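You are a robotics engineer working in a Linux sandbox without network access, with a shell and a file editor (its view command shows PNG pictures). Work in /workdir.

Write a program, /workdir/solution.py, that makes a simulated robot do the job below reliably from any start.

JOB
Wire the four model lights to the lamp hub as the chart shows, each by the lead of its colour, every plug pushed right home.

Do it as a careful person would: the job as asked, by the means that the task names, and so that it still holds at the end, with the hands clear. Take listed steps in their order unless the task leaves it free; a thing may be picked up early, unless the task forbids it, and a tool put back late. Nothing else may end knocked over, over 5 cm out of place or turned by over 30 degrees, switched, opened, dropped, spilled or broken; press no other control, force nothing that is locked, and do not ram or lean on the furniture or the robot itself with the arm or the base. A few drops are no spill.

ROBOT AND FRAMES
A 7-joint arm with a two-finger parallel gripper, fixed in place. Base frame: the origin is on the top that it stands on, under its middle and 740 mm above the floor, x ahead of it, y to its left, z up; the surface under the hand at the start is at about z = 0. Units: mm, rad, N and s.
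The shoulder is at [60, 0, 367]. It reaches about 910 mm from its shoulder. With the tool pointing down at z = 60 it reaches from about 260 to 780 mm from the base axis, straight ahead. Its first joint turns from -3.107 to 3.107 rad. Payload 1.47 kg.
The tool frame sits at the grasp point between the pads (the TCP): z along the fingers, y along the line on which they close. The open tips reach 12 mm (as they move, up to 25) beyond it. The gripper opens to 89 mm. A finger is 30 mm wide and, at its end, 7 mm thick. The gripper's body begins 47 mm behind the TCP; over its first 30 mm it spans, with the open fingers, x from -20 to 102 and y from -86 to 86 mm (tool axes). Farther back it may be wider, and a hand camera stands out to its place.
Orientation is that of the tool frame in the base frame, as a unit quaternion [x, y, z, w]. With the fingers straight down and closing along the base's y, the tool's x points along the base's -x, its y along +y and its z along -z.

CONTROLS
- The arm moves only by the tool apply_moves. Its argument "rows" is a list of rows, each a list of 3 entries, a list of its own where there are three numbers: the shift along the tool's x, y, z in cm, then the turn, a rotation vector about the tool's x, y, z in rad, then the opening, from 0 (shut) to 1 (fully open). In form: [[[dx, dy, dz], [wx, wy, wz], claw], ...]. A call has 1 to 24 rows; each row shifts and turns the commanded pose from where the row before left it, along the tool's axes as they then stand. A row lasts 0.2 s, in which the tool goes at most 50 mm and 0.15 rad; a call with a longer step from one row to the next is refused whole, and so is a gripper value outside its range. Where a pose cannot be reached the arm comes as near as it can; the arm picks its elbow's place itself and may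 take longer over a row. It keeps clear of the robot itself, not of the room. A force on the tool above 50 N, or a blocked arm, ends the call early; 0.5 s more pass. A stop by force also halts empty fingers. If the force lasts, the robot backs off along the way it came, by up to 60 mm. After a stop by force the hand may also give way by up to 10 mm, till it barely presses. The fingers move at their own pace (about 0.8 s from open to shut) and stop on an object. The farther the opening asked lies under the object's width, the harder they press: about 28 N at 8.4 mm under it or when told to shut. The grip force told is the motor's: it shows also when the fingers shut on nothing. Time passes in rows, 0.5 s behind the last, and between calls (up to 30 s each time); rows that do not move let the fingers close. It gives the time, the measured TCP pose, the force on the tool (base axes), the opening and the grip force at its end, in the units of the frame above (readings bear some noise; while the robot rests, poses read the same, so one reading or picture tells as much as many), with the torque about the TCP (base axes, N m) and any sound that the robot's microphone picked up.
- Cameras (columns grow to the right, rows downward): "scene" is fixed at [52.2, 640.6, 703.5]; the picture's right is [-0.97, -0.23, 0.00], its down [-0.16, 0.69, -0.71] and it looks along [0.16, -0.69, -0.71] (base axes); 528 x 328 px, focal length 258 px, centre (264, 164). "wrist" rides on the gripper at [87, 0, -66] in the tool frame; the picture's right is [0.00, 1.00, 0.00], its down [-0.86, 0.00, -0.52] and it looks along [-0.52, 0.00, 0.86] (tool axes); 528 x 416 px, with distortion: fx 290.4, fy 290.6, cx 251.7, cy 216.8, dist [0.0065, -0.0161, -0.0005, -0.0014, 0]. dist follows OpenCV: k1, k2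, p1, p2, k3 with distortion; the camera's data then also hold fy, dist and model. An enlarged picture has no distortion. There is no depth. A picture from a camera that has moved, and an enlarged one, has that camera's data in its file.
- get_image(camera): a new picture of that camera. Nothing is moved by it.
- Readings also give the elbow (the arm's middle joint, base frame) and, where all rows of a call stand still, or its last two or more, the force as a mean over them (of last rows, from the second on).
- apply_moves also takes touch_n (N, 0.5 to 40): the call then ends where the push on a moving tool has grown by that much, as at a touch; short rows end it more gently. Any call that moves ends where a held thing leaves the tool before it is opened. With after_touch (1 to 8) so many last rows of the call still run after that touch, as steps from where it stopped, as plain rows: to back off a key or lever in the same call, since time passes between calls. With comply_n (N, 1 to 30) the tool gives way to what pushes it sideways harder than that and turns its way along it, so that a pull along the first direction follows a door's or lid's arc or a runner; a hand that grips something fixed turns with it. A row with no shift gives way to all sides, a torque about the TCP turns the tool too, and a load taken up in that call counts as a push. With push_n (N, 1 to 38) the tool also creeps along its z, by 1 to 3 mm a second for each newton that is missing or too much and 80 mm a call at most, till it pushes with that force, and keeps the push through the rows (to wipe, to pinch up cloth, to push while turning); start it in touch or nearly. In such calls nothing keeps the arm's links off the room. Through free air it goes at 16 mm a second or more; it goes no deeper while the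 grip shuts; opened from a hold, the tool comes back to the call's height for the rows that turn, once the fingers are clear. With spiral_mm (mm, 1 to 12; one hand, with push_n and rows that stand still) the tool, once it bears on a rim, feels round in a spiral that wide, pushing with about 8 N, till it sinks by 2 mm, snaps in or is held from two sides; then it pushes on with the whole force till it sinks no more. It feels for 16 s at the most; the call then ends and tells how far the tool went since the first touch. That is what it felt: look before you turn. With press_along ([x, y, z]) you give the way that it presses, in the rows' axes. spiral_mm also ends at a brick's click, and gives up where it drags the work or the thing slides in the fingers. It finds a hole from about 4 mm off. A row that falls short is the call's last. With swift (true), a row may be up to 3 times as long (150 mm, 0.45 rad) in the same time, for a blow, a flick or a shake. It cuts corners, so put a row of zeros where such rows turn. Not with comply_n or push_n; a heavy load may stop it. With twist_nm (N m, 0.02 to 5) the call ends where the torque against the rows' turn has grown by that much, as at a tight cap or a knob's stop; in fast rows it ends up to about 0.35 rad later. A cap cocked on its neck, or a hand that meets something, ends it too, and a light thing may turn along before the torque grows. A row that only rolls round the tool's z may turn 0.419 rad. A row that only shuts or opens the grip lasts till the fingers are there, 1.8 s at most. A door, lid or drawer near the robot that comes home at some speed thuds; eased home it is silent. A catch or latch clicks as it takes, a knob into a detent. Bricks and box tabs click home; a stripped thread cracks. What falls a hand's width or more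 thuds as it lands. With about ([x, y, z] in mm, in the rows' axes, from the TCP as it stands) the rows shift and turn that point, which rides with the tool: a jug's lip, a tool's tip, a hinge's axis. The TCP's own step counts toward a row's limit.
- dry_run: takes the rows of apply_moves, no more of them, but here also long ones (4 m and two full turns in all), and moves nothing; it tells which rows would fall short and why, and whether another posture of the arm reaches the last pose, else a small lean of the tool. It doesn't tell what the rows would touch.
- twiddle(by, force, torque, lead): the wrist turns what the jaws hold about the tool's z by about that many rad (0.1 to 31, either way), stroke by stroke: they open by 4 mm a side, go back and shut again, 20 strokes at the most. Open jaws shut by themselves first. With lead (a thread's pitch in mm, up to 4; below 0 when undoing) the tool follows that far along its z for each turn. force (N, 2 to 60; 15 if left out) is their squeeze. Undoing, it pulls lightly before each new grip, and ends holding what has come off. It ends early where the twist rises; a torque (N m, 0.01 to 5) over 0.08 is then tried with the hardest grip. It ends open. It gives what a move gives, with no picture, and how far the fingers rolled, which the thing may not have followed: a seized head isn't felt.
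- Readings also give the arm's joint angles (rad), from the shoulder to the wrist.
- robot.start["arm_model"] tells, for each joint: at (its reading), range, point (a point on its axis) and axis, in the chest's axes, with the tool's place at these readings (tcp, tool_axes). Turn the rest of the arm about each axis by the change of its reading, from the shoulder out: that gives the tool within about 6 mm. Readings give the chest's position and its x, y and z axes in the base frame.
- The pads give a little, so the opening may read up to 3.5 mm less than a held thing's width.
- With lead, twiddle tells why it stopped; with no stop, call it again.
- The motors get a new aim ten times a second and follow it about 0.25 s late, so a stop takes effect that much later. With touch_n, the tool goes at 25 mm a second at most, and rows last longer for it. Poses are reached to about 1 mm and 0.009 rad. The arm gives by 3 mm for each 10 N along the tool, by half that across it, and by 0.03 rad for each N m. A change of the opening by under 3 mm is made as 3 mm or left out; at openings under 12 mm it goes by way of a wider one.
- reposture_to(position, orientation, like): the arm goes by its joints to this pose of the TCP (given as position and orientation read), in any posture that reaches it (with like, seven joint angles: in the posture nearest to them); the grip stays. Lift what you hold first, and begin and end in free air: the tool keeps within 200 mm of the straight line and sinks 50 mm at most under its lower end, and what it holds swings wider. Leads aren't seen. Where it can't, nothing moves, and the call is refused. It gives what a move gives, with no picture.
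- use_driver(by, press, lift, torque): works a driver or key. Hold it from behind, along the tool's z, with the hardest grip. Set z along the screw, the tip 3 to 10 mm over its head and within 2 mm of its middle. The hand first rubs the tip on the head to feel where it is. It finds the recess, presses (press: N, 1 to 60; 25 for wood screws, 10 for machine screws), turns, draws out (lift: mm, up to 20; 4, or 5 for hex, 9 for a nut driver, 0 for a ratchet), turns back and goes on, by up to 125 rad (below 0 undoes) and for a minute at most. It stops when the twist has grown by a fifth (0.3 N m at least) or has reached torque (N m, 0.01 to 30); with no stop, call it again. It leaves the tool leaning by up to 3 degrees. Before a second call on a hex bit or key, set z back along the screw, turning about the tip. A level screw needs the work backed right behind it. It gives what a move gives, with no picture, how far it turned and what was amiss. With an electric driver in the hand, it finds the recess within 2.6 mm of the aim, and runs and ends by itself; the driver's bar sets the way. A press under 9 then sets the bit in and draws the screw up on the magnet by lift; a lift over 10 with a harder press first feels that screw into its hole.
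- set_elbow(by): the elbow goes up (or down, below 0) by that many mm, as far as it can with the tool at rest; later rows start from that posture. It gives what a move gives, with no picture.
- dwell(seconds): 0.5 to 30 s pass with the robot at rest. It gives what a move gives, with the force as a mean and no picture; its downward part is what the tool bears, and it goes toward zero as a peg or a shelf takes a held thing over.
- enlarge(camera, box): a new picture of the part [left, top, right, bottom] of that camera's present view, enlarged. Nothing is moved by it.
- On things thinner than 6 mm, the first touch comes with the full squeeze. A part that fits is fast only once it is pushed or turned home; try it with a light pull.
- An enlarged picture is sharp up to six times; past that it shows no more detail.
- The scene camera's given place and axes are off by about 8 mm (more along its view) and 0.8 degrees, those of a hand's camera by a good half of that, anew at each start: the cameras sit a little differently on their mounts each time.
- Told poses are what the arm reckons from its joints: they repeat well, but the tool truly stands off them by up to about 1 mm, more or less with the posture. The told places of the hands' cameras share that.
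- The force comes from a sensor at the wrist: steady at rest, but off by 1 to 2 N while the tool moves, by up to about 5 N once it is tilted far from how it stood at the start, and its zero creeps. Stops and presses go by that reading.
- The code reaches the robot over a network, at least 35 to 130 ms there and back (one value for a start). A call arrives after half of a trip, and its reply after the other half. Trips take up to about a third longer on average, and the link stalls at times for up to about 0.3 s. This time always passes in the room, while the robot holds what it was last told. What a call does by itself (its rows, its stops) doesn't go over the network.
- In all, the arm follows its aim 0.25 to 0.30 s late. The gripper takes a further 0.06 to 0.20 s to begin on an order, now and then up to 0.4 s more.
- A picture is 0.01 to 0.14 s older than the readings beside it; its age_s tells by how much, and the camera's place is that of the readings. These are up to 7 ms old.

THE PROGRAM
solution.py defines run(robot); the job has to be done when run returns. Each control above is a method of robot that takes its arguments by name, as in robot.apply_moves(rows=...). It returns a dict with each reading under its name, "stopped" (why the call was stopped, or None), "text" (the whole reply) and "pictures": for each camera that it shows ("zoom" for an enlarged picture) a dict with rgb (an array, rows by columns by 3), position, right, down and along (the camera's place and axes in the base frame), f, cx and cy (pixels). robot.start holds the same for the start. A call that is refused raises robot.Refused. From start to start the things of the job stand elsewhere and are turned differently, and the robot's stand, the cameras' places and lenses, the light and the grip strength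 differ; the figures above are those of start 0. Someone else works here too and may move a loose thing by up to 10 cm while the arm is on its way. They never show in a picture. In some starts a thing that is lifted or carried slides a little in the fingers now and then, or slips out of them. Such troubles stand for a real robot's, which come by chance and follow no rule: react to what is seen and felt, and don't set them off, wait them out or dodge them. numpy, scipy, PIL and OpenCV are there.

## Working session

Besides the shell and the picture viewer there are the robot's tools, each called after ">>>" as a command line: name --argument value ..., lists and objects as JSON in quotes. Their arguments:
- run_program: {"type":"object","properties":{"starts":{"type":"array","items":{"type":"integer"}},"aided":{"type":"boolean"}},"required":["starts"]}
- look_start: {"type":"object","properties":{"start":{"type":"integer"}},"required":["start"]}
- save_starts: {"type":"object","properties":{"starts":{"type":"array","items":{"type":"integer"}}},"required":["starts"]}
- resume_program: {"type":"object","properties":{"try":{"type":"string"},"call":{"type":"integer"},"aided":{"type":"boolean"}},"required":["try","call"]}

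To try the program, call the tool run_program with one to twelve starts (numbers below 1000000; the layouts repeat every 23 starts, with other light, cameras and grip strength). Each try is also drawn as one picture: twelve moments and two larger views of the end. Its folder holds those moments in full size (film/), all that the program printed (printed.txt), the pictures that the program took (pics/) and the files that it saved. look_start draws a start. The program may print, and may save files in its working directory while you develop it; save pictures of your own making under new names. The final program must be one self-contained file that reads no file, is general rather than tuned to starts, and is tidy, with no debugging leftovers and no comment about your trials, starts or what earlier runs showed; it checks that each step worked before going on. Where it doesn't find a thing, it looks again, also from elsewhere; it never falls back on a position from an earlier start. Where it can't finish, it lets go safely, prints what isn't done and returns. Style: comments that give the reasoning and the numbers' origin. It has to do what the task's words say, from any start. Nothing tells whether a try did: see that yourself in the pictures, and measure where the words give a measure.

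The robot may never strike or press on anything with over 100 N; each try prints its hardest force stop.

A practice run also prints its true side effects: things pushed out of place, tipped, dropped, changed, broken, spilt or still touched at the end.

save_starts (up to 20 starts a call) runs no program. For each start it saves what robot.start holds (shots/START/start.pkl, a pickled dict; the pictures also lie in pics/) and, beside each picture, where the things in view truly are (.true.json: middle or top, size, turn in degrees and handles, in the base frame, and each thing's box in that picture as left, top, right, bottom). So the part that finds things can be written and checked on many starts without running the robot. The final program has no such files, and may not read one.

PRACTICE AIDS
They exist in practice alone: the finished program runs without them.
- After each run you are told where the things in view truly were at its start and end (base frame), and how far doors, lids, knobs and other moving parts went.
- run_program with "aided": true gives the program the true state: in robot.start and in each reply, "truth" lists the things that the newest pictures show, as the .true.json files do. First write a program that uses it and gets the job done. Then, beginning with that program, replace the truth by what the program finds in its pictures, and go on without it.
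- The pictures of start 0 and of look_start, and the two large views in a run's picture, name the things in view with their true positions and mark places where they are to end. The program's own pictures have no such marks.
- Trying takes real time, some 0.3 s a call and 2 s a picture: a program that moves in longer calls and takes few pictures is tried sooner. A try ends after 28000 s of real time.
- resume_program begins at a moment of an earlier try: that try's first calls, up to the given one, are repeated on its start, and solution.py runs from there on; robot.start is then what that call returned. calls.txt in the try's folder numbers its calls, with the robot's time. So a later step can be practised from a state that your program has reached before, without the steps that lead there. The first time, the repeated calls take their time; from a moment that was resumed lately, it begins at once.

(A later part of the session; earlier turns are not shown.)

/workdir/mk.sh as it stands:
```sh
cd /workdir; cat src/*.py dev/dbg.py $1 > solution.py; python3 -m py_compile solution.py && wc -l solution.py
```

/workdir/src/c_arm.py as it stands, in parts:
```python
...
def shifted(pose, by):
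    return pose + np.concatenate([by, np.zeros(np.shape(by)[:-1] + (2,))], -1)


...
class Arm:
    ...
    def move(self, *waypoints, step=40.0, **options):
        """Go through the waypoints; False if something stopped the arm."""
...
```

```bash
cd /workdir && cat src/h_plan.py dev/dbg.py
```

```text
# --------------------------------------------------------------------------
# Routes.  The ways take one pose or a batch of them.
# --------------------------------------------------------------------------

# The socket that a plug is meant for, where its lead's other end is, and whether that end is plugged in.
Errand = collections.namedtuple("Errand", "socket other tied")

# The hand's leans over a lying plug, with their costs.  More lean puts more of the pads on the
# plug; at 67 degrees the hand's body meets the table, and under 45 the camera meets it at the socket.
LEANS = {60 * DEG: 0.0, 52 * DEG: 0.8, 45 * DEG: 2.0}
TIP_MIDDLE = np.array([0.0, 0, 25])      # the end of the nearly shut fingers, in the tool's axes
HEEL = np.array([-15.0, 0, 25])          # its corner that is lowest over a lying plug
TOE = np.array([15.0, 0, 25])            # its corner that is lowest at the socket
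TOE_CLEAR = 4.0                          # above the socket, when the plug is home
CARRY = 95.0                             # of a plug's front above the sockets: clear of seated plugs
ARC = 280.0                              # from its tether, a plug lifts all of a 440 mm cord, with slack to spare
UNSAFE = 100.0                           # the cost of a route that touches something or is out of reach


def from_above(plug, flip=0.0, back=BODY_LENGTH / 2):
    """The upright hand across a plug, that far behind its front; `flip` is 0 or a half turn.
    The tips end 2 mm below the plug's axis, which keeps them above any cord that lies beside it."""
    return pose_with(TIP_MIDDLE - [0, 0, 2], along_plug(plug, -back), plug[..., 3] + flip, 0)


def beside(bench, plug, flip=0.0):
    """The upright hand over a plug and off to its open side, from where its height and tilt show."""
    left = heading(plug[3] + np.pi / 2)
    return shifted(from_above(plug, flip), 130 * UP + np.copysign(100, (bench.spot(0, 150) - plug[:3]) @ left) * left)


def leaning_over(plug, lean, clear=1.0):
    """The hand leaning back over a lying plug, with its heel that far above the table."""
    back = TOE_CLEAR + (TOE - HEEL)[0] * np.cos(lean)
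    return pose_with(HEEL, along_plug(plug, -back) + (clear - PLUG_HALF) * UP, plug[..., 3], lean)


def high_over(pose):
    """The upright hand at the safe height; no nearer to the base than where the robot can change its posture."""
    return np.array([*pose[:2] * max(430 / np.linalg.norm(pose[:2]), 1), HIGH, pose[3], 0])


def hold_of(hand, plug):
    """How a plug sits in the hand: its front in the tool's axes, and its lean less the hand's."""
    return tool_axes(hand).T @ (plug[:3] - hand[:3]), plug[4] - hand[4]


def toe_height(hold):
    """How far the fingers stay above the socket when a plug so held is home."""
    point, lean = hold
    return (TOE - point) @ tool_axes([0, 0, 0, 0, -lean])[2]


def well_held(hold):
    """Whether a plug so held lies between the pads, and goes in far enough to stand before they meet the socket."""
    return -2.5 < toe_height(hold) < BODY_LENGTH / 2 and 10 * DEG < hold[1] < 55 * DEG


def way_to_move(bench, grasp, down):
    """From one place to another on the table; coming down forward lays the cord straight behind."""
    lift = (60 if bench.ahead(grasp) > 60 else 140) * UP      # the second clears the seated plugs' cords
    return [shifted(grasp, lift), shifted(down, lift - 30 * heading(down[..., 3])), shifted(down, 20 * UP)]


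def way_to_socket(bench, hand, hold, errand, yaw):
    """From leaning over a plug to holding it upright in a socket.  A first end stays low, so that the
    other is only dragged.  A second end goes in an arc, which lifts the cord off the seated plugs, and
    dips behind the hub: the slack then falls to the back, clear of the sockets and the loose leads."""
    def aloft(place):
        rise = ARC ** 2 - np.sum((place - other)[:2] ** 2) if tied else 0
        return at_height(place, socket[2] + np.sqrt(max(rise, CARRY ** 2)))

    (point, lean), (socket, other, tied) = hold, errand
    start = hand[:3] + tool_axes(hand) @ point
    over = socket + CARRY * UP
    if tied:
        # The hand keeps between the inner lights' models while it is behind the row.  It faces the front
        # there, so that the cord keeps to one side of it; changing sides would take the cord under the plug.
        behind = bench.spot(np.clip(bench.across(socket + other - bench.hub) / 2, -60, 60), -60, 140)
        before = bench.spot(np.clip(bench.across(socket), -110, 110), 20, over[2] + 10)
        square = yaw + wrapped(bearing(bench.front) - yaw)
        middle = [(aloft(behind), square, 0), (behind, square, 0), (before, square, -lean)]
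    else:
        middle = [(aloft((start + socket) / 2 + 30 * bench.front), yaw, 0), (over + 60 * bench.front, yaw, -lean)]
    stations = [(aloft(start), hand[3], 10 * DEG), *middle, (over, yaw, -lean), (socket, yaw, -lean)]
    return [shifted(hand, 40 * UP), *(pose_with(point, *station) for station in stations)]


def risk_cost(risk):
    return 3 * risk + 5 * risk ** 2 + UNSAFE * (risk > 1)


def turns(starts, ends):
    """All ways of turning from each start to each end, short of 250 degrees: which start, which end, how far."""
    short = wrapped(ends - np.reshape(starts, (-1, 1)))
    turn = np.stack([short, short - 2 * np.pi * np.sign(short)], -1)
    rows, cols, _ = np.nonzero(np.abs(turn) < 250 * DEG)
    return rows, cols, turn[np.abs(turn) < 250 * DEG]


def plan_stroke(chain, bench, corner, start, length, lean):
    """A posture and a level stroke that take a corner of the shut fingers from `start` that far to the front."""
    plans = [(UNSAFE, None, None)]
    for turn in np.array([0, 30, -30, 60, -60]) * DEG:
        first = pose_with(corner, start, bearing(bench.front) + turn, lean)
        stroke = [shifted(first, 70 * UP), first, shifted(first, length * bench.front)]
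        postures = chain.postures(high_over(first))
        if len(postures):
            _, risk = rehearse(chain, bench, postures, high_over(first), stroke, SHUT_HAND)
            costs = risk_cost(risk) + 0.3 * np.abs(postures[:, 2])
            plans.append((costs.min() + turn ** 2, postures[costs.argmin()], stroke))
    return min(plans, key=lambda plan: plan[0])[1:]


def pushing_risk(chain, q):
    """To push, the arm must aim some 15 mm beyond where it is, which it cannot at full stretch."""
    return 1.3 * shortfall(chain.reserve(q), 30)


def widest_yaws(chain, bench, q, hand, hold, socket):
    """The yaws, farthest to either side, to which the hand can turn over a socket and then go down; the nearer first."""
    yaws = hand[3] + wrapped(bearing(bench.front) - hand[3]) + np.arange(-90, 91, 10) * DEG
    way = [pose_with(hold[0], socket + height * UP, yaws, -hold[1]) for height in (CARRY, 0)]
    q, risk = rehearse(chain, bench, np.tile(q, (len(yaws), 1)), hand, way)
    turns = yaws[np.maximum(risk, pushing_risk(chain, q)) < 0.45] - hand[3]
    return [hand[3] + turn for turn in sorted((turns.min(initial=0), turns.max(initial=0)), key=abs) if abs(turn) > 15 * DEG]


def plan_insertion(chain, bench, q, hand, hold, errand):
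    """The ways on to a socket from some postures at one pose, the best first: cost, which posture, last yaw."""
    point, lean = hold
    yaws = bearing(bench.front) + np.arange(-90, 91, 10) * DEG
    room = bench.hand_clearance(pose_with(point, errand.socket, yaws, -lean))
    rows, _, turn = turns(np.full(len(q), hand[3]), yaws[room > min(6, room.max() - 4)])
    yaw = hand[3] + turn
    q, risk = rehearse(chain, bench, q[rows], hand, way_to_socket(bench, hand, hold, errand, yaw))
    risk = np.maximum(risk, pushing_risk(chain, q))
    # Turning twists the lead, which may throw its loose end about.  Leaning to the front keeps
    # the fingers out of the way of the neighbouring ports' cords.
    cost = risk_cost(risk) + 0.3 * turn ** 2 + 0.6 * wrapped(yaw - bearing(bench.front)) ** 2
    if not errand.tied:      # a cord that trails under the hand would come between the plug and the socket
        trail = bearing((hand[:3] + errand.other) / 2 - errand.socket)
        cost += 3 * shortfall(np.abs(wrapped(yaw - trail)), 65 * DEG)
    order = np.argsort(cost)
    return cost[order], rows[order], yaw[order]


def plan_taking(chain, bench, plug, errand):
    """The best way to take a lying plug for a socket: cost, the posture high over it, and the lean."""
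    best, top = (UNSAFE, None, None), high_over(beside(bench, plug))
    postures = chain.postures(top)
    for lean, extra in LEANS.items():
        if len(postures) and extra < best[0]:
            grasp = leaning_over(plug, lean)
            q, risk = rehearse(chain, bench, postures, top, [beside(bench, plug), shifted(grasp, 40 * UP), grasp])
            if risk.min() <= 1:
                cost, rows, _ = plan_insertion(chain, bench, q, grasp, hold_of(grasp, plug), errand)
                cost += extra + (risk_cost(risk) + 0.3 * np.abs(postures[:, 2]))[rows]
                if cost.min() < best[0]:
                    best = (cost.min(), postures[rows[cost.argmin()]], lean)
    return best


def open_places(bench, litter, plug, errand):
    """Poses in front of the row in which a plug could be set down, with their costs: a few for each yaw.
    `litter` holds the points of the table where something lies."""
    across, ahead, yaw = (a.ravel() for a in np.meshgrid(
        np.arange(-260, 261, 20), np.arange(85, 206, 15), bearing(bench.front) + np.arange(18) * 20 * DEG))
    places = np.column_stack([bench.spot(across, ahead, PLUG_HALF), yaw, np.full(len(yaw), LYING)])
    tree = cKDTree(litter[:, :2])
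    gap = np.min([tree.query(along_plug(places, d)[:, :2])[0] for d in (5, -15, -35)], 0)
    cost = 6 * shortfall(gap, 36) + np.linalg.norm(places[:, :3] - plug[:3], axis=1) / 300
    cost += 4 * shortfall(bench.hand_clearance(leaning_over(places, 52 * DEG)), 25)
    if errand.tied:      # the cord springs back unless it runs straight on into the plug, about 190 mm out
        away = places[:, :3] - errand.other
        cost += 2 * wrapped(bearing(away) - yaw) ** 2 + ((np.linalg.norm(away, axis=1) - 190) / 40) ** 2
    else:      # the lead's loop, 200 mm behind the plug, should stay on the table
        cost += np.maximum(bench.ahead(along_plug(places, -200)) - TABLE_AHEAD, 0) / 20
    chosen = []
    for value in np.unique(yaw):
        left = np.flatnonzero(yaw == value)
        for _ in range(4):
            chosen.append(left[cost[left].argmin()])
            left = left[np.linalg.norm(places[left, :2] - places[chosen[-1], :2], axis=1) > 55]
    return places[chosen], cost[chosen]


def plan_moving(chain, bench, plug, back, litter, errand):
    """For a plug that lies badly: the posture high over it, the hand's flip, and a better pose for it."""
    places, costs = open_places(bench, litter, plug, errand)
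    moves = []
    for flip in (0, np.pi):
        grasp, view = from_above(plug, flip, back), beside(bench, plug, flip)
        postures = chain.postures(high_over(view))
        if len(postures):
            low, risk = rehearse(chain, bench, postures, high_over(view), [view, shifted(grasp, 70 * UP), grasp])
            rows, cols, turn = turns(np.full(len(postures), plug[3]), places[:, 3])
            goals = np.column_stack([places[cols, :3], plug[3] + turn, places[cols, 4]])
            _, more = rehearse(chain, bench, low[rows], grasp, way_to_move(bench, grasp, from_above(goals, flip, back)))
            cost = (costs[cols] + 0.25 * turn ** 2 + risk_cost(np.maximum(risk[rows], more))
                    + 0.3 * np.abs(postures[rows, 2]))
            moves += zip(cost, cols, postures[rows], [flip] * len(rows), goals)
    best, tried = (UNSAFE, None), set()
    for cost, place, posture, flip, goal in sorted(moves, key=lambda move: move[0]):
        if place not in tried and cost < best[0] - 1:
            tried.add(place)
            # Even a pose from which the plug cannot be taken yet is worth having, out in the open.
            cost += min(plan_taking(chain, bench, goal, errand)[0], 15)
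            if cost < best[0]:
                best = (cost, (posture, flip, goal))
    if best[1] is None:
        raise Trouble("no safe way to move a plug was found")
    log("moving", round(best[0], 2), len(tried), best[1][1], best[1][2][:2].round(), np.degrees([plug[3], best[1][2][3]]).round())
    return best[1]




import pickle
_LOG = open("log.txt", "w")
_CALLS = [0]
def log(*a):
    print(f"[{_CALLS[0]}]", *a, file=_LOG, flush=True)
    if a[0] in ("TROUBLE",): print(" ".join(map(str,a))[:90])
def extra(reply):
    return [l for l in reply['text'].split('\n') if not l.startswith(('time','position','orient','ft_f','moment','gripper_w','grasp_f','joint','elbow','chest'))]
def save(arm, bench, hues, lights):
    pickle.dump((arm.mount, arm.gains, bench.sockets, bench.front, hues, lights), open('cal.pkl', 'wb'))
    log("cal", arm.mount[:3].round(1), bench.hub.round(1), np.round(hues), lights)
np.set_printoptions(precision=2, suppress=True, linewidth=200)
class _Counted:
    def __init__(s, r): s._r = r
    def __getattr__(s, k):
        v = getattr(s._r, k)
        if k in ('start', 'Refused') or not callable(v): return v
        def f(**kw):
            _CALLS[0] += 1
            return v(**kw)
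        return f
_run = run
def run(robot):
    _run(_Counted(robot))
_PICS = []
_look = Arm.look
def look(self, *a, **k):
    p = _look(self, *a, **k); p.data['n'] = len(_PICS); _PICS.append(_CALLS[0]); return p
Arm.look = look
_fit = fit_plug
_FITS = open('fits.pkl', 'wb')
def fit_plug(picture, hue, guess, spread, *a, **k):
    r = _fit(picture, hue, guess, spread, *a, **k)
    import sys
    pickle.dump(dict(call=_CALLS[0], pics=[picture.data['n']], hue=hue, guess=guess, spread=spread, result=r, who=sys._getframe(1).f_code.co_name), _FITS); _FITS.flush()
    return r
def checkpoint(w, lead, number):
    log("==", lead, number)
    pickle.dump((w.arm.mount, w.arm.gains, w.bench.sockets, w.bench.front, w.hues, w.lights, set(w.standing), w.hand.aim_error, w.arm.opening), open(f'state_{_CALLS[0]}.pkl', 'wb'))
_run0 = run
def run(robot):
    pickle.dump({k: v for k, v in robot.start.items() if k != 'pictures'}, open('start.pkl', 'wb'))
    _run0(robot)
```

```bash
cd /workdir && sed -n 1,330p src/i_job.py
```

```text
# --------------------------------------------------------------------------
# The job
# --------------------------------------------------------------------------

PUSH = 26.0          # a plug begins to slide in the fingers at about 27 N
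LEDGE_PUSH = 40.0    # more than the stiffest plug takes, and short of the robot's stop at 50 N
GIVE = 0.6           # mm that the arm and the pads yield for each newton
LYING_THERE = (0.5, 15, 15, 1, 0.005)    # a fit's spread for a plug whose height and lean are known
RIGID = (0.05, 3, 10, 0.005, 0.002)      # ... and for one whose distance and lean are known
# Places for a grip from above, behind the plug's front, with their costs: from the whole body to the boot or pin alone.
GRIPS = {13: 0.0, 3: 0.3, 24: 0.3, -7: 0.8, 34: 0.8, 43: 1.8, -17: 2.2}

# A plug on the table: its pose, whether the hand can lean over it untouched, and its grips from above, the best first.
Loose = collections.namedtuple("Loose", "plug free grips")


def high_view(arm, target, yaw, lean):
    """A pose at the safe height from which the camera looks at the target."""
    near, far = (arm.viewpoint(target, distance, yaw, lean) for distance in (0, 1))
    return arm.viewpoint(target, (HIGH - near[2]) / (far[2] - near[2]), yaw, lean)


def find_row(arm):
    """Look down on the table from several places until the hub and the lights beside it are seen."""
    for azimuth, radius in ((20, 500), (0, 450), (50, 500), (-30, 500), (85, 450), (-65, 450)):
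        try:
            arm.fly(arm.viewpoint(radius * heading(azimuth * DEG), 600, (azimuth + 90) * DEG, CAMERA_TILT))
        except Trouble:
            continue
        picture = arm.look()
        arm.gains = grey_gains(picture.data["rgb"])
        picture = Picture(picture.data, arm.mount, arm.gains)
        ports = find_ports(picture)
        if ports is not None:
            square = np.cross(unit(ports[-1] - ports[0]), UP)
            counts = [len(find_lights(picture, side * square)) for side in (1, -1)]
            if counts[0] != counts[1]:
                yield ports.mean(0), square if counts[0] > counts[1] else -square


def survey(arm, hub, front):
    """Measure the sockets and the camera's mounting, and read the chart.
    Gives the bench, and for each port its lead's hue and the number of its light's socket."""
    yaw, right = bearing(front), np.cross(UP, front)
    arm.fly(high_view(arm, hub + 20 * front, yaw, CAMERA_TILT))
    pictures = [arm.look()]
    ports, lights = find_ports(pictures[0]), find_lights(pictures[0], front)
    if ports is None or len(lights) != len(ports):
        raise Trouble("not all the sockets are in view")
    sockets = np.array([*sorted(ports, key=right.dot), *sorted(lights, key=right.dot)])
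    labels = [arm.look(socket + 10 * front, 45) for socket in sockets[4:]]
    # Turns about two axes tell the camera's offset from the sockets' places, and near views its offset in depth.
    for turn, lean in ((0, 0), (50, 20), (0, -15), (-90, 5), (180, 31), (180, 55)):
        pose = high_view(arm, hub, yaw + turn * DEG, lean * DEG)
        if len(arm.chain.postures(pose)):
            arm.fly(pose)
            pictures.append(arm.look())
            near = arm.viewpoint(hub, 200, *pose[3:])
            if lean < 10 and arm.can_follow([near]):
                arm.go(near)
                pictures.append(arm.look())
    arm.mount, sockets = calibrate(pictures + labels, sockets, arm.mount)
    bench = Bench(sockets, heading(bearing(sockets[3] - sockets[0]) - np.pi / 2))
    names = [label_print(picture, socket, bench.front) for picture, socket in zip(labels, sockets[4:])]
    arm.fly(arm.viewpoint(bench.spot(0, -170, 220), 430, yaw, -14 * DEG))
    hues, lights = read_chart(arm.look(bench.spot(np.array([-330, 330]), -160, 130)), bench.hub, bench.front, names)
    return bench, hues, 4 + lights


class Hand:
    """Takes, moves and inserts single plugs."""

    def __init__(self, arm, bench, hues):
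        self.arm, self.bench, self.hues = arm, bench, hues
        self.aim_error = 0.0      # along the camera's view, as felt at the last sockets
        self.way_back = []        # poses that lead a held plug back to where it lay

    def holding(self):
        return self.arm.opening == 0 and self.arm.width > 4

    def carry(self, *waypoints, tug=8):
        """Move a held plug, slowly enough to stop at a tug if its cord catches.
        The force reads up to 5 N off while the hand tilts."""
        for pose in waypoints:
            self.way_back.append(self.arm.pose)
            self.arm.go(pose, step=25, touch_n=tug)
            if not self.holding():
                raise Trouble("the plug slipped out of the fingers")

    def withdraw(self):
        """Part the fingers, draw back along them and rise toward the open middle of the table."""
        arm = self.arm
        arm.grip(STRADDLE)
        back = shifted(arm.pose, -30 * arm.axes[:, 2] + 10 * UP)
        high = np.r_[at_height((back[:3] + self.bench.spot(0, 100)) / 2, HIGH), back[3], back[4] / 2]
        with contextlib.suppress(Trouble):
            arm.go(back, step=15)
            arm.go(shifted(back, 70 * UP), high)

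    def give_up(self):
        """Put a held plug back where it lay, and get clear."""
        arm = self.arm
        if self.holding():
            for pose in [*self.way_back[:0:-1], shifted(self.way_back[0], 10 * UP)]:
                with contextlib.suppress(Trouble):
                    arm.move(pose, step=25)
            with contextlib.suppress(Trouble):
                arm.move(self.way_back[0], step=2, touch_n=3)
        if arm.tcp[2] < HIGH - 5:
            self.withdraw()

    # ---- from the table

    def approach(self, hue, plug, posture, flip, near_pose):
        """Come down on a plug and measure it from two places; `near_pose` gives the second from its pose.
        Gives the plug and the share of its outline that was seen."""
        arm, bench, views = self.arm, self.bench, []
        arm.grip(STRADDLE)
        arm.fly(high_over(beside(bench, plug, flip)), posture)
        for place in (lambda plug: beside(bench, plug, flip), near_pose):
            arm.go(place(plug))
            picture = arm.look(middle_of(plug), 45)
            # Someone may have moved the lead while the arm was on its way.
            found = [p for p in spot_plugs(picture, hue, self.hues, middle_of(plug), 55) if abs(wrapped(p[3] - plug[3])) < 0.5]
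            if not found:
                raise Trouble("the plug is no longer where it was")
            guess = min(found, key=lambda p: np.linalg.norm(p[:2] - plug[:2]))
            guess[3] = plug[3] + wrapped(guess[3] - plug[3])
            plug, _ = fit_plug(picture, hue, guess, LYING_THERE)
            views.append((picture, middle_of(plug)))
        # A plug whose cord rests on something is tilted.  From the side that looks like a turn; from above it does not.
        tilted, _ = fit_plug(views[0][0], hue, plug_at(views[0][1], *plug[3:]), (0.5, 15, 15, 0.002, 0.3))
        crossing = least_squares(lambda place: np.concatenate(
            [(view.project(place) - view.project(middle)) * view.scale(place) for view, middle in views]), middle_of(plug)).x
        plug, share = fit_plug(picture, hue, plug_at(crossing, plug[3], tilted[4]), LYING_THERE)
        log("found", plug[:3].round(1), np.degrees(plug[3:]).round(1), round(share, 2), round(_, 2))
        return plug, share

    def on_table(self, plug, within):
        return abs(plug[2] - self.bench.table - PLUG_HALF) < within and -30 * DEG < plug[4] - LYING < 12 * DEG

    def flat(self, plug):
        return np.array([*plug[:2], self.bench.table + PLUG_HALF, plug[3], LYING])

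    def move_plug(self, hue, plug, back, posture, flip, goal):
        """Take a plug from above, that far behind its front, and set it down in another pose."""
        arm = self.arm
        plug, share = self.approach(hue, plug, posture, flip, lambda p: shifted(from_above(p, flip), 70 * UP))
        if share < 0.25 or not -5 < plug[2] < 80:
            raise Trouble("the plug is not clearly seen")
        grasp = from_above(np.r_[self.flat(plug)[:4], plug[4]] if self.on_table(plug, 5) else plug, flip, back)
        arm.move(shifted(grasp, 40 * UP), shifted(grasp, 15 * UP), step=8, touch_n=4)
        if arm.reply["stopped"] or not arm.move(grasp, step=3, touch_n=4) and arm.tcp[2] > grasp[2] + 3:
            raise Trouble("a finger came down on something")
        arm.grip(0)
        self.way_back = [arm.pose]
        if not 4 < arm.width < 14.5:      # the pin, the boot or the body, and no cord beside it
            raise Trouble(f"the fingers shut to {arm.width:.1f} mm, not on a plug")
        down = from_above(goal, flip, back)
        self.carry(*way_to_move(self.bench, arm.pose, down), tug=4)
        self.way_back = [down]
        arm.move(shifted(down, -3 * UP), step=2, touch_n=2)
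        self.withdraw()

    def drag(self, plug):
        """Draw a plug that lies too near the row for a grip into the open, with the shut fingertips on its back."""
        arm, bench = self.arm, self.bench
        posture, stroke = plan_stroke(arm.chain, bench, HEEL, middle_of(plug) + PLUG_HALF * UP - 4 * bench.front, 70, 0)
        log("drag", stroke and np.degrees(stroke[0][3]).round())
        if not stroke:
            raise Trouble("the fingers have no room at the plug")
        above, first, last = stroke
        arm.grip(0)
        arm.fly(high_over(first), posture)
        arm.go(above)
        arm.go(shifted(first, 10 * UP), step=8, touch_n=4)
        if not arm.move(shifted(first, -8 * UP), step=1, touch_n=2):
            arm.move(shifted(arm.pose, (last - first)[:3]), step=4, push_n=3)
        arm.go(shifted(arm.pose, 100 * UP), step=15)

    def take(self, hue, plug, posture, lean):
        """Grip a lying plug with the hand leaning over it; gives the hold."""
        arm = self.arm
        plug, share = self.approach(hue, plug, posture, 0, lambda p: leaning_over(p, lean, 41))
        if share < 0.5 or not self.on_table(plug, 4.5):
            raise Trouble("the plug is not seen to lie on the table")
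        lean = min(lean, plug[4] - 22 * DEG)      # a plug whose tail is up needs less
        if not arm.move(leaning_over(self.flat(plug), lean, 18), leaning_over(self.flat(plug), lean, 6),
                        step=8, touch_n=4):
            raise Trouble("a finger came down on something")
        # The table, felt with the heel, tells the plug's distance better than a picture does.
        if arm.move(leaning_over(self.flat(plug), lean, -4), step=0.8, touch_n=2):
            raise Trouble("the table was not felt")
        table = (arm.tcp + arm.axes @ HEEL)[2]
        if table > self.bench.table + 2.6:      # the heel stands on a cord, and can grip above it
            table -= 2 * CORD_RADIUS
        arm.go(shifted(arm.pose, 1.0 * UP))
        arm.grip(0)
        self.way_back = [arm.pose]
        if not 10.5 < arm.width < 14.5:
            raise Trouble(f"the fingers shut to {arm.width:.1f} mm, not on a plug")
        # The fingers have centred the plug; it may have slid along between them.
        middle = arm.tcp + (plug[:3] - arm.tcp) @ heading(arm.yaw) * heading(arm.yaw)
        tilt = (plug[4] - LYING) * (abs(plug[4] - LYING) > 3 * DEG)      # less is within the error of the views
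        guess = np.r_[middle[:2], table + PLUG_HALF + max(BODY_LENGTH * np.sin(tilt), 0), arm.yaw, LYING + tilt]
        picture = arm.look(middle_of(guess), 28)
        plug, share = max((fit_plug(picture, hue, shifted(guess, slide * heading(arm.yaw)), RIGID)
                           for slide in (0, -5, 5)), key=lambda fit: fit[1])
        hold = hold_of(arm.pose, plug)
        log("hold", round(table, 1), arm.width, (tool_axes(guess).T @ (plug[:3] - guess[:3])).round(1), hold[0].round(1), np.degrees(hold[1]).round(1), round(share, 2))
        if share < 0.5 or not well_held(hold):
            raise Trouble("the plug is badly held")
        return hold

    # ---- into the socket

    def hold_seen(self, picture, hue, held):
        """The hold as a picture shows it, and the share of the plug's outline that was seen."""
        plug, share = fit_plug(picture, hue, held, RIGID)
        if share < 0.6 or abs(plug[2] - held[2]) > 1.5:      # it may have slid in the fingers
            slid = fit_plug(picture, hue, held, (0.5, 1, 5, 0.01, 0.03), (8, 4, 2.5, 1.5, 1))
            log("SLID", round(share, 2), (tool_axes(held).T @ (slid[0][:3] - held[:3])).round(1), np.degrees(slid[0][4]).round(1), round(slid[1], 2))
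            if slid[1] > share - 0.02:
                plug, share = slid
        return hold_of(self.arm.pose, plug), share

    def sight(self, hue, number, hold, yaw):
        """Come down toward a socket, measuring it and the held plug in the same pictures,
        so that the arm's and the camera's errors drop out.
        Gives the socket, the hold, and whether the plug's own cord hangs in the way."""
        arm, socket, sightings, covers, clearest = self.arm, self.bench.sockets[number], [], [], 0.0
        for height in (80, 45, 20):
            self.carry(pose_with(hold[0], socket + height * UP, yaw, -hold[1]))
            held = np.r_[arm.tcp + arm.axes @ hold[0], arm.yaw, arm.pose[4] + hold[1]]
            picture = arm.look([socket, along_plug(held, -32)], 15)
            pixel = socket_pixel(picture, socket, number < 4, 6)
            if pixel is not None:
                sightings.append((picture, pixel))
            covers.append(cords_on(picture, socket, 8, self.hues))
            seen, share = self.hold_seen(picture, hue, held)
            log("held", (tool_axes(arm.pose) @ (seen[0] - hold[0]) @ tool_axes(held)).round(1), round(share, 2), round(picture.scale(held[:3]), 1))
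            if share > max(clearest - 0.1, 0.35):      # low down, a cord may pass between the camera and the plug
                hold, clearest = seen, share
                if not well_held(hold):
                    raise Trouble("the plug has shifted in the fingers")
        if not clearest:
            raise Trouble("the held plug is not seen")
        # The survey, good to a millimetre or two, stands in for views that a cord spoils.
        found = least_squares(lambda place: np.concatenate(
            [(p.project(place) - pixel) / p.scale(place) / 0.15 for p, pixel in sightings] + [place - socket]), socket).x
        log("sight", (found - socket).round(1), len(sightings))
        log("covers", np.array(covers).T.round(2).tolist()) if np.max(covers) > 0.05 else None
        own = np.equal(self.hues, hue)
        if np.min(covers[1:], 0)[~own].max() > 0.1:      # one that only passes in front of it shifts with the view
            raise Trouble("another lead's cord lies on the socket")
        return found, hold, covers[-1][own].max() > 0.1

    def brush(self, socket, backward):
        """With the shut fingers, push the cords that lie over a socket off an edge, which then holds them.
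        Leaning to the front keeps the hand's body away from the lights' models."""
        arm, bench = self.arm, self.bench
        ahead, length, lean = (75, -115, 0) if backward else (-11, 85, -20 * DEG)
        posture, stroke = plan_stroke(arm.chain, bench, TOE, socket + 1.2 * UP + ahead * bench.front, length, lean)
        log("brush", backward, stroke and np.degrees(stroke[0][3]).round())
        if stroke:
            arm.grip(0)
            arm.fly(high_over(stroke[1]), posture)
            arm.go(stroke[0])
            arm.move(*stroke[1:], step=10, touch_n=4)
            arm.go(shifted(arm.pose, 100 * UP), step=15)

    def press(self, socket, travel, most):
        """Push straight down until a plug snaps home, `travel` mm from here, with at most about `most` N.
        Gives whether the pin is in the hole, and whether it snapped.

        Under load the arm gives sideways, by half as much as upward, and would jam the pin:
        so every step also steers against the side force and the tilt.
        A stiff plug is also twisted to and fro, which eases its friction."""
        arm, trace = self.arm, []
        rest, start, straight = arm.force, arm.tcp, arm.axes
        force, shifts, tilts = np.zeros((3, 3))
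        twist, stalls, aim, touched, snapped, entered = 0.0, 0, travel, None, False, True
        for _ in range(45):
            turn = (np.copysign(4 * DEG, -twist) - twist) * (force[2] > 16 and not snapped) * UP
            shift = (GIVE * at_height(force, 0) * (force[2] > 1.5) + np.cross(turn, arm.tcp - socket)
                     - min(2, GIVE * (most - force[2])) * UP)
            tilt = 0.7 * rotation_vector(straight @ arm.axes.T)
            arm.nudge(shift, tilt + turn)
            if arm.reply["stopped"]:      # the robot has backed off by itself
                return entered, snapped or "snap" in arm.reply["text"]
            shifts, tilts, twist = shifts + shift, tilts + tilt, twist + turn[2]
            straight = Rotation.from_rotvec(turn).as_matrix() @ straight
            force, gap = arm.force - rest, travel + (arm.tcp - start)[2]
            stalls += force[2] > most - 3 or gap - GIVE * force[2] > aim - 0.3
            aim = min(aim, gap - GIVE * force[2])
            trace.append("%.1f:%.0f/%.0f%s" % (gap, force[2], np.hypot(*force[:2]), "S" * ("snap" in arm.reply["text"])))
            if touched is None and force[2] > 2:
                touched = gap
            if force[2] > 13 and gap > PIN_LENGTH - 2 and touched - gap < 1.3:
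                entered = False
            if not entered or snapped and (force[2] > 15 or gap < 0) or stalls > 7 or gap < -5:
                break
            snapped |= "snap" in arm.reply["text"]      # one more step follows the snap
        log("press", *trace)
        snapped |= "snap" in arm.reply["text"]
        # Unload, or the arm would jump when the fingers part.
        limit = GIVE * np.abs(force) + 2
        arm.nudge(np.clip(arm.tcp - start - shifts, -limit, limit), np.clip(-tilts, -0.08, 0.08))
        return entered, snapped

    def bring(self, hue, number, errand, hold):
        """Bring a held plug over a socket on which no cord lies; gives the socket, the hold and the yaw."""
        arm, bench = self.arm, self.bench
        costs, _, yaws = plan_insertion(arm.chain, bench, arm.joints[None], arm.pose, hold, errand)
        yaws = yaws[costs < UNSAFE]
        for yaw in yaws[:6]:
            way = way_to_socket(bench, arm.pose, hold, errand, yaw)
            if arm.can_follow(way):
                break
            log("dry run refused", np.degrees(yaw).round())
        else:
            raise Trouble("no safe way to the socket was found")
        log("insert", costs[0].round(2), np.degrees([arm.yaw, yaw, bearing(errand.other - errand.socket)]).round())
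        self.carry(*way[:-1])
        # The plug's own cord hangs down behind it, and swings aside when the hand turns.
        for yaw in [yaw, *widest_yaws(arm.chain, bench, arm.joints, arm.pose, hold, errand.socket)]:
            log("yaw", np.degrees(yaw).round())
            self.carry(*(pose_with(hold[0], errand.socket + CARRY * UP, angle, -hold[1]) for angle in (arm.yaw, yaw)))
            socket, hold, in_the_way = self.sight(hue, number, hold, yaw)
            if not in_the_way:
```

```bash
cd /workdir && sed -n 331,700p src/i_job.py
```

```text
                return socket, hold, yaw
        raise Trouble("the plug's cord hangs over the socket")

    def insert(self, socket, hold, yaw):
        """Push a held plug into the socket under it; gives whether it snapped."""
        arm = self.arm
        # The hole takes the round pin from 1.3 mm off, and the picture is least sure along its view.
        for along, across in ((0, 0), (1.6, 0), (-1.6, 0), (3.2, 0), (-3.2, 0), (0.8, 1.5), (0.8, -1.5),
                              (-0.8, 1.5), (-0.8, -1.5), (4.8, 0), (-4.8, 0)):
            aim = socket + (self.aim_error + along) * heading(yaw) + across * heading(yaw + np.pi / 2)
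            hover = pose_with(hold[0], aim + (PIN_LENGTH + 2.5) * UP, yaw, -hold[1])
            arm.go(shifted(arm.pose, max(hover[2] - arm.tcp[2], 0) * UP), hover, step=8)
            arm.go(hover)
            entered, snapped = self.press(socket, PIN_LENGTH + 2.5, PUSH)
            if entered:
                self.aim_error += 0.6 * along
                return snapped
        raise Trouble("the pin did not find the hole")

    def see_home(self, hue, number, socket, hold, snapped):
        """Let go of a plug in a socket and look whether it is right home; if not, push it there.
        One that snapped and yet stands high has a cord caught under it, and is pulled out again."""
        arm = self.arm
        yaw, lean = arm.pose[3:]
        away = shifted(arm.pose, -45 * arm.axes[:, 2])
        for attempt in range(5):
            arm.grip(STRADDLE)
            with contextlib.suppress(Trouble):      # near full stretch the arm lags; the picture is good all the same
                arm.move(away, step=15)
            picture = arm.look(socket + 15 * UP, 28)
            plug, share = max((fit_plug(picture, hue, np.r_[socket + gap * UP, yaw, 0], (0.3, 2, 10, 0.1, 0.03))
                               for gap in (0, 4.5)), key=lambda fit: fit[1])
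            log("old", (plug[:3] - socket).round(1), round(share, 2))
            # The near half of the rim shows in the same picture, which takes the arm's error out of the gap.
            middle, clear = fit_rim(picture, socket, number < 4, yaw + np.arange(-100, 101, 4) * DEG, 2)
            socket = middle if clear > 0.6 else socket
            plug, share = max((fit_plug(picture, hue, np.r_[socket + gap * UP, yaw, 0], (0.03, 2, 10, 0.1, 0.01))
                               for gap in (0, 4.5)), key=lambda fit: fit[1])
            gap = plug[2] - socket[2]
            log("seated", (plug[:3] - socket).round(1), round(share, 2), snapped)
            if share < 0.5 and not snapped:
                raise Trouble("the plug does not stand in the socket")
            if gap < 1.2 or snapped and (gap < 2.2 or share < 0.55):
                return
            if attempt in (2, 3) and not snapped:
                # Flat on the ledge round the boot, the tips can push harder than a grip holds.
                ledge = pose_with(TIP_MIDDLE, plug[:3] + (BODY_LENGTH + 3) * UP, yaw, 0)
                arm.go(shifted(ledge, 20 * (UP + heading(yaw))), ledge, step=10, touch_n=4)
                arm.grip(2 * BOOT_RADII[0] + 0.5)
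                _, snapped = self.press(socket, min(gap, PIN_LENGTH - 5) + 3, LEDGE_PUSH)
                continue
            # A plug that was held aslant jams; let go of, it stands straight, and can be gripped anew.
            arm.go(pose_with(hold[0], plug[:3] + (TOE_CLEAR - toe_height(hold)) * UP, yaw, lean), step=10, touch_n=5)
            arm.grip(0)
            if attempt == 4 or snapped and attempt:
                break
            snapped |= self.press(socket, gap, PUSH)[1]
        arm.move(shifted(arm.pose, 30 * UP), step=3)
        raise Trouble("the plug would not go home")


class Wiring:
    """Keeps track of the eight ends, and finds a plug for each."""

    def __init__(self, arm, bench, hues, lights):
        self.arm, self.bench, self.hues, self.lights = arm, bench, hues, lights
        self.hand = Hand(arm, bench, hues)
        self.standing = bench.standing
        self.home = set()      # the sockets in which a plug was seen to be right home
        # One lead is finished before the next is begun, so that the loose one lies on top of the others;
        # the inner lights go first, so that no finished lead lies over a light's empty socket.
        leads = np.argsort(np.linalg.norm(bench.sockets[lights] - bench.hub, axis=1))
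        self.ends = [(lead, number) for lead in leads for number in (lead, lights[lead])]

    def views(self, ahead):
        """Pictures of the table from high up: from the middle, and as long as more are asked for, from the sides."""
        arm, bench = self.arm, self.bench
        arm.grip(FULL_OPENING)
        for across, shift, turn in ((0, 0, 0), (0, -90, 0), (150, 0, -60), (-150, 0, 60), (0, -90, 180)):
            try:
                arm.fly(high_view(arm, bench.spot(across, ahead + shift, SOCKET_Z),
                                  bearing(bench.front) + turn * DEG, CAMERA_TILT))
            except Trouble:
                continue
            yield arm.look()

    def loose_plugs(self, picture, lead):
        """The lying plugs of a lead, each confirmed in an enlarged picture."""
        bench, hue, found = self.bench, self.hues[lead], []
        wanted = sum(n not in self.standing for n in (lead, self.lights[lead]))
        for guess in spot_plugs(picture, hue, self.hues, bench.spot(0, 100, PLUG_HALF), 450):
            middle = middle_of(guess)
            seated = any(np.linalg.norm(np.cross(unit(middle - picture.eye), bench.sockets[n] + 15 * UP - picture.eye)) < 16
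                         for n in self.standing)
            if seated or bench.ahead(middle) < -CHART_BEHIND or len(found) == wanted:
                continue
            close = self.arm.look(middle, 55)
            raised = picture.on_plane(picture.project(middle), middle + SOCKET_Z * UP)
            if bench.on_base(raised):      # it has been dragged on to the hub or a light
                guess = shifted(guess, raised - middle)
            plug, share = fit_plug(close, hue, guess, (3, 15, 15, 1, 0.1))
            if share > 0.5:
                crowding = np.array([self.crowding(close, plug, lead, back) for back in GRIPS])
                room = np.array([bench.hand_clearance(from_above(plug, 0, back)[None])[0] for back in GRIPS])
                costs = list(GRIPS.values()) + 20 * crowding + risk_cost(shortfall(room, 8))
                grips = [back for cost, back in sorted(zip(costs, GRIPS)) if cost < UNSAFE]
                found.append(Loose(plug, self.crowding(close, plug, lead, 24) < 0.02, grips))
                log("loose", plug[:3].round(), np.degrees(plug[3:]).round(), round(share, 2), found[-1].free, costs.round(1))
        return found

    def crowding(self, picture, plug, lead, back):
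        """The share of the fingers' place, that far behind a plug's front, on which other things of a lead lie."""
        place = plane_grid(along_plug(plug, -back) - 3 * UP, 16, 21, 1, heading(plug[3]), heading(plug[3] + np.pi / 2))
        colours = picture.sample(picture.project(place))
        layers = [lead_layer(colours, hue) > 0.15 for hue in self.hues]
        layers[lead][7:-7] = False      # the plug itself, seen from aslant
        return np.any(layers, 0).mean()

    def litter(self, picture, plug, lead):
        """Points of the table covered by leads, except for the end that is about to be moved."""
        grid = plane_grid(self.bench.spot(0, 130, 3), 420, 130, 2, self.bench.right, self.bench.front)
        points = [self.bench.sockets]
        for n, hue in enumerate(self.hues):
            covered = grid[picture.sample(picture.project(grid), lead_layer(picture.rgb, hue)) > 0.08]
            if n == lead:
                covered = covered[np.linalg.norm(covered - along_plug(plug, -45), axis=1) > 60]
            points.append(covered)
        return np.vstack(points)

    def fetch(self, lead, number, attempt):
        """Get a plug of the lead into the hand; gives the errand and the hold.
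        Every other attempt moves the plug first, each time by another grip."""
        chain, bench, hand, hue = self.arm.chain, self.bench, self.hand, self.hues[lead]
        tether = [bench.sockets[n] for n in (lead, self.lights[lead]) if n in self.standing]
        for moves in range(4):
            for picture in self.views(110):
                found = self.loose_plugs(picture, lead)
                if found:
                    break
            else:
                raise Trouble("no loose plug of the lead is in view")
            # The end near the row goes first: left for later, the cord would push it against the hub.
            found.sort(key=lambda loose: bench.ahead(loose.plug) + 100 * (not loose.free) + 1000 * (not loose.grips))
            if attempt // 2 % 2:
                found.reverse()
            errands = [Errand(bench.sockets[number], (tether or [loose.plug[:3]])[0], bool(tether)) for loose in found[::-1]]
            plans = [(*plan_taking(chain, bench, hand.flat(loose.plug), errand), loose.plug, errand)
                     for loose, errand in zip(found[:moves + 1], errands) if loose.free or moves > 1]
            cost, posture, lean, plug, errand = min(plans, key=lambda plan: plan[0], default=(UNSAFE,) * 5)
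            log("plan", np.array([p[0] for p in plans]).round(1), round(lean / DEG) if cost < UNSAFE else None)
            if cost < 6 + 2 * moves and (moves or attempt % 2 == 0):
                return errand, hand.take(hue, hand.flat(plug), posture, lean)
            plug, _, grips = found[0]
            if grips:
                back, litter = grips[attempt // 2 % len(grips)], self.litter(picture, plug, lead)
                hand.move_plug(hue, plug, back, *plan_moving(chain, bench, plug, back, litter, errands[0]))
            else:
                hand.drag(plug)
        raise Trouble("the plug does not stay where the hand can lean over it")

    def clear_socket(self, lead, number):
        """If other cords lie over a socket, brush them away: on the hub a wired lead's to the back, else to the front."""
        socket = self.bench.sockets[number]
        for _ in itertools.islice(self.views(40), 1):
            covers = cords_on(self.arm.look(socket, 25), socket, 12, self.hues)
            log("port", covers.round(2)) if covers.max() > 0 else None
            wired = [port in self.standing and light in self.standing for port, light in enumerate(self.lights)]
            if covers.max() > 0.04:
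                self.hand.brush(socket, number == lead and covers[wired].any())

    def plug_in(self, lead, number, attempt):
        hand, hue = self.hand, self.hues[lead]
        self.clear_socket(lead, number)
        socket, hold, yaw = hand.bring(hue, number, *self.fetch(lead, number, attempt))
        snapped = hand.insert(socket, hold, yaw)
        self.standing.add(number)
        hand.see_home(hue, number, socket, hold, snapped)
        self.home.add(number)
        hand.withdraw()

    def check(self):
        """Forget the sockets in which no view shows a plug of the right colour."""
        unseen = set(self.standing)
        for _ in self.views(20):
            for lead, number in self.ends:
                if number in unseen:
                    body = self.bench.sockets[number] + plane_grid(15 * UP, 3, 8, 1, self.bench.right, UP)
                    picture = self.arm.look(body, 30)
                    seen = np.mean(lead_layer(picture.sample(picture.project(body)), self.hues[lead]) > 0.15)
                    log("check", number, round(seen, 2))
                    if seen > 0.6:
                        unseen.discard(number)
            if not unseen:
                return
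        self.standing -= unseen
        self.home -= unseen

    def wire(self):
        """Gives the ends that are not done.  One that fails four times waits till the others are out of its way."""
        for first in (0, 4, 8):
            for (lead, number), attempt in itertools.product(self.ends, range(first, first + 4)):
                if number not in self.standing:
                    checkpoint(self, lead, number)
                    try:
                        self.plug_in(lead, number, attempt)
                    except (Trouble, self.arm.robot.Refused) as trouble:
                        log("TROUBLE", lead, number, trouble)
                        self.arm.look()
                        self.hand.give_up()
                        if number in self.standing:
                            self.check()
            self.check()
            if len(self.standing) == len(self.ends):
                break
        return [end for end in self.ends if end[1] not in self.home]


def run(robot):
    arm = Arm(robot)
    for hub, front in find_row(arm):
        try:
            bench, hues, lights = survey(arm, hub, front)
        except Trouble as trouble:
            print(f"Looking again: {trouble}.")
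            continue
        save(arm, bench, hues, lights)
        for lead, number in Wiring(arm, bench, hues, lights).wire():
            print(f"Not done: the lead of port {lead + 1} is not home in {'the hub' if number == lead else 'its light'}.")
        return
    print("Not done: nothing is wired, as the hub, the lights and the chart were not all made out.")
```

```bash
cd /workdir && cp -r src dev/src_v5 && python3 - <<'E'
import re
p='src/i_job.py'
s=open(p).read()
s=s.replace("""            arm.move(shifted(arm.pose, (last - first)[:3]), step=4, push_n=3)
""","""            with contextlib.suppress(Trouble):      # the tips sink once they slide off the plug
                arm.move(shifted(arm.pose, (last - first)[:3]), step=4, push_n=3)
""")
s=s.replace("""                    if seen > 0.6:
""","""                    if seen > 0.35:      # a side face takes on the tint of the wood
""")
open(p,'w').write(s)
E
sh mk.sh; cat dev/lg.sh; ls runs | tail -5
```

```text
1633 solution.py
# lg.sh run [pattern-to-drop]
for d in runs/$1*; do echo "#### $d"; grep -v "check\|${2:-zzzz}" $d/log.txt | sed -E 's/\.0\b//g; s/([0-9])\. /\1 /g; s/([0-9])\.\]/\1]/g; s/  */ /g; s/\[ /[/g' | awk '{ if ($2=="press") { printf "%s press n=%d", $1, NF-2; for(i=(NF>6?NF-3:3);i<=NF;i++) printf " %s",$i; print "" } else print }' | cut -c1-130 | head -${3:-120}; done
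037_start46
038_start46
039_start46
040_start46
041_start45
```

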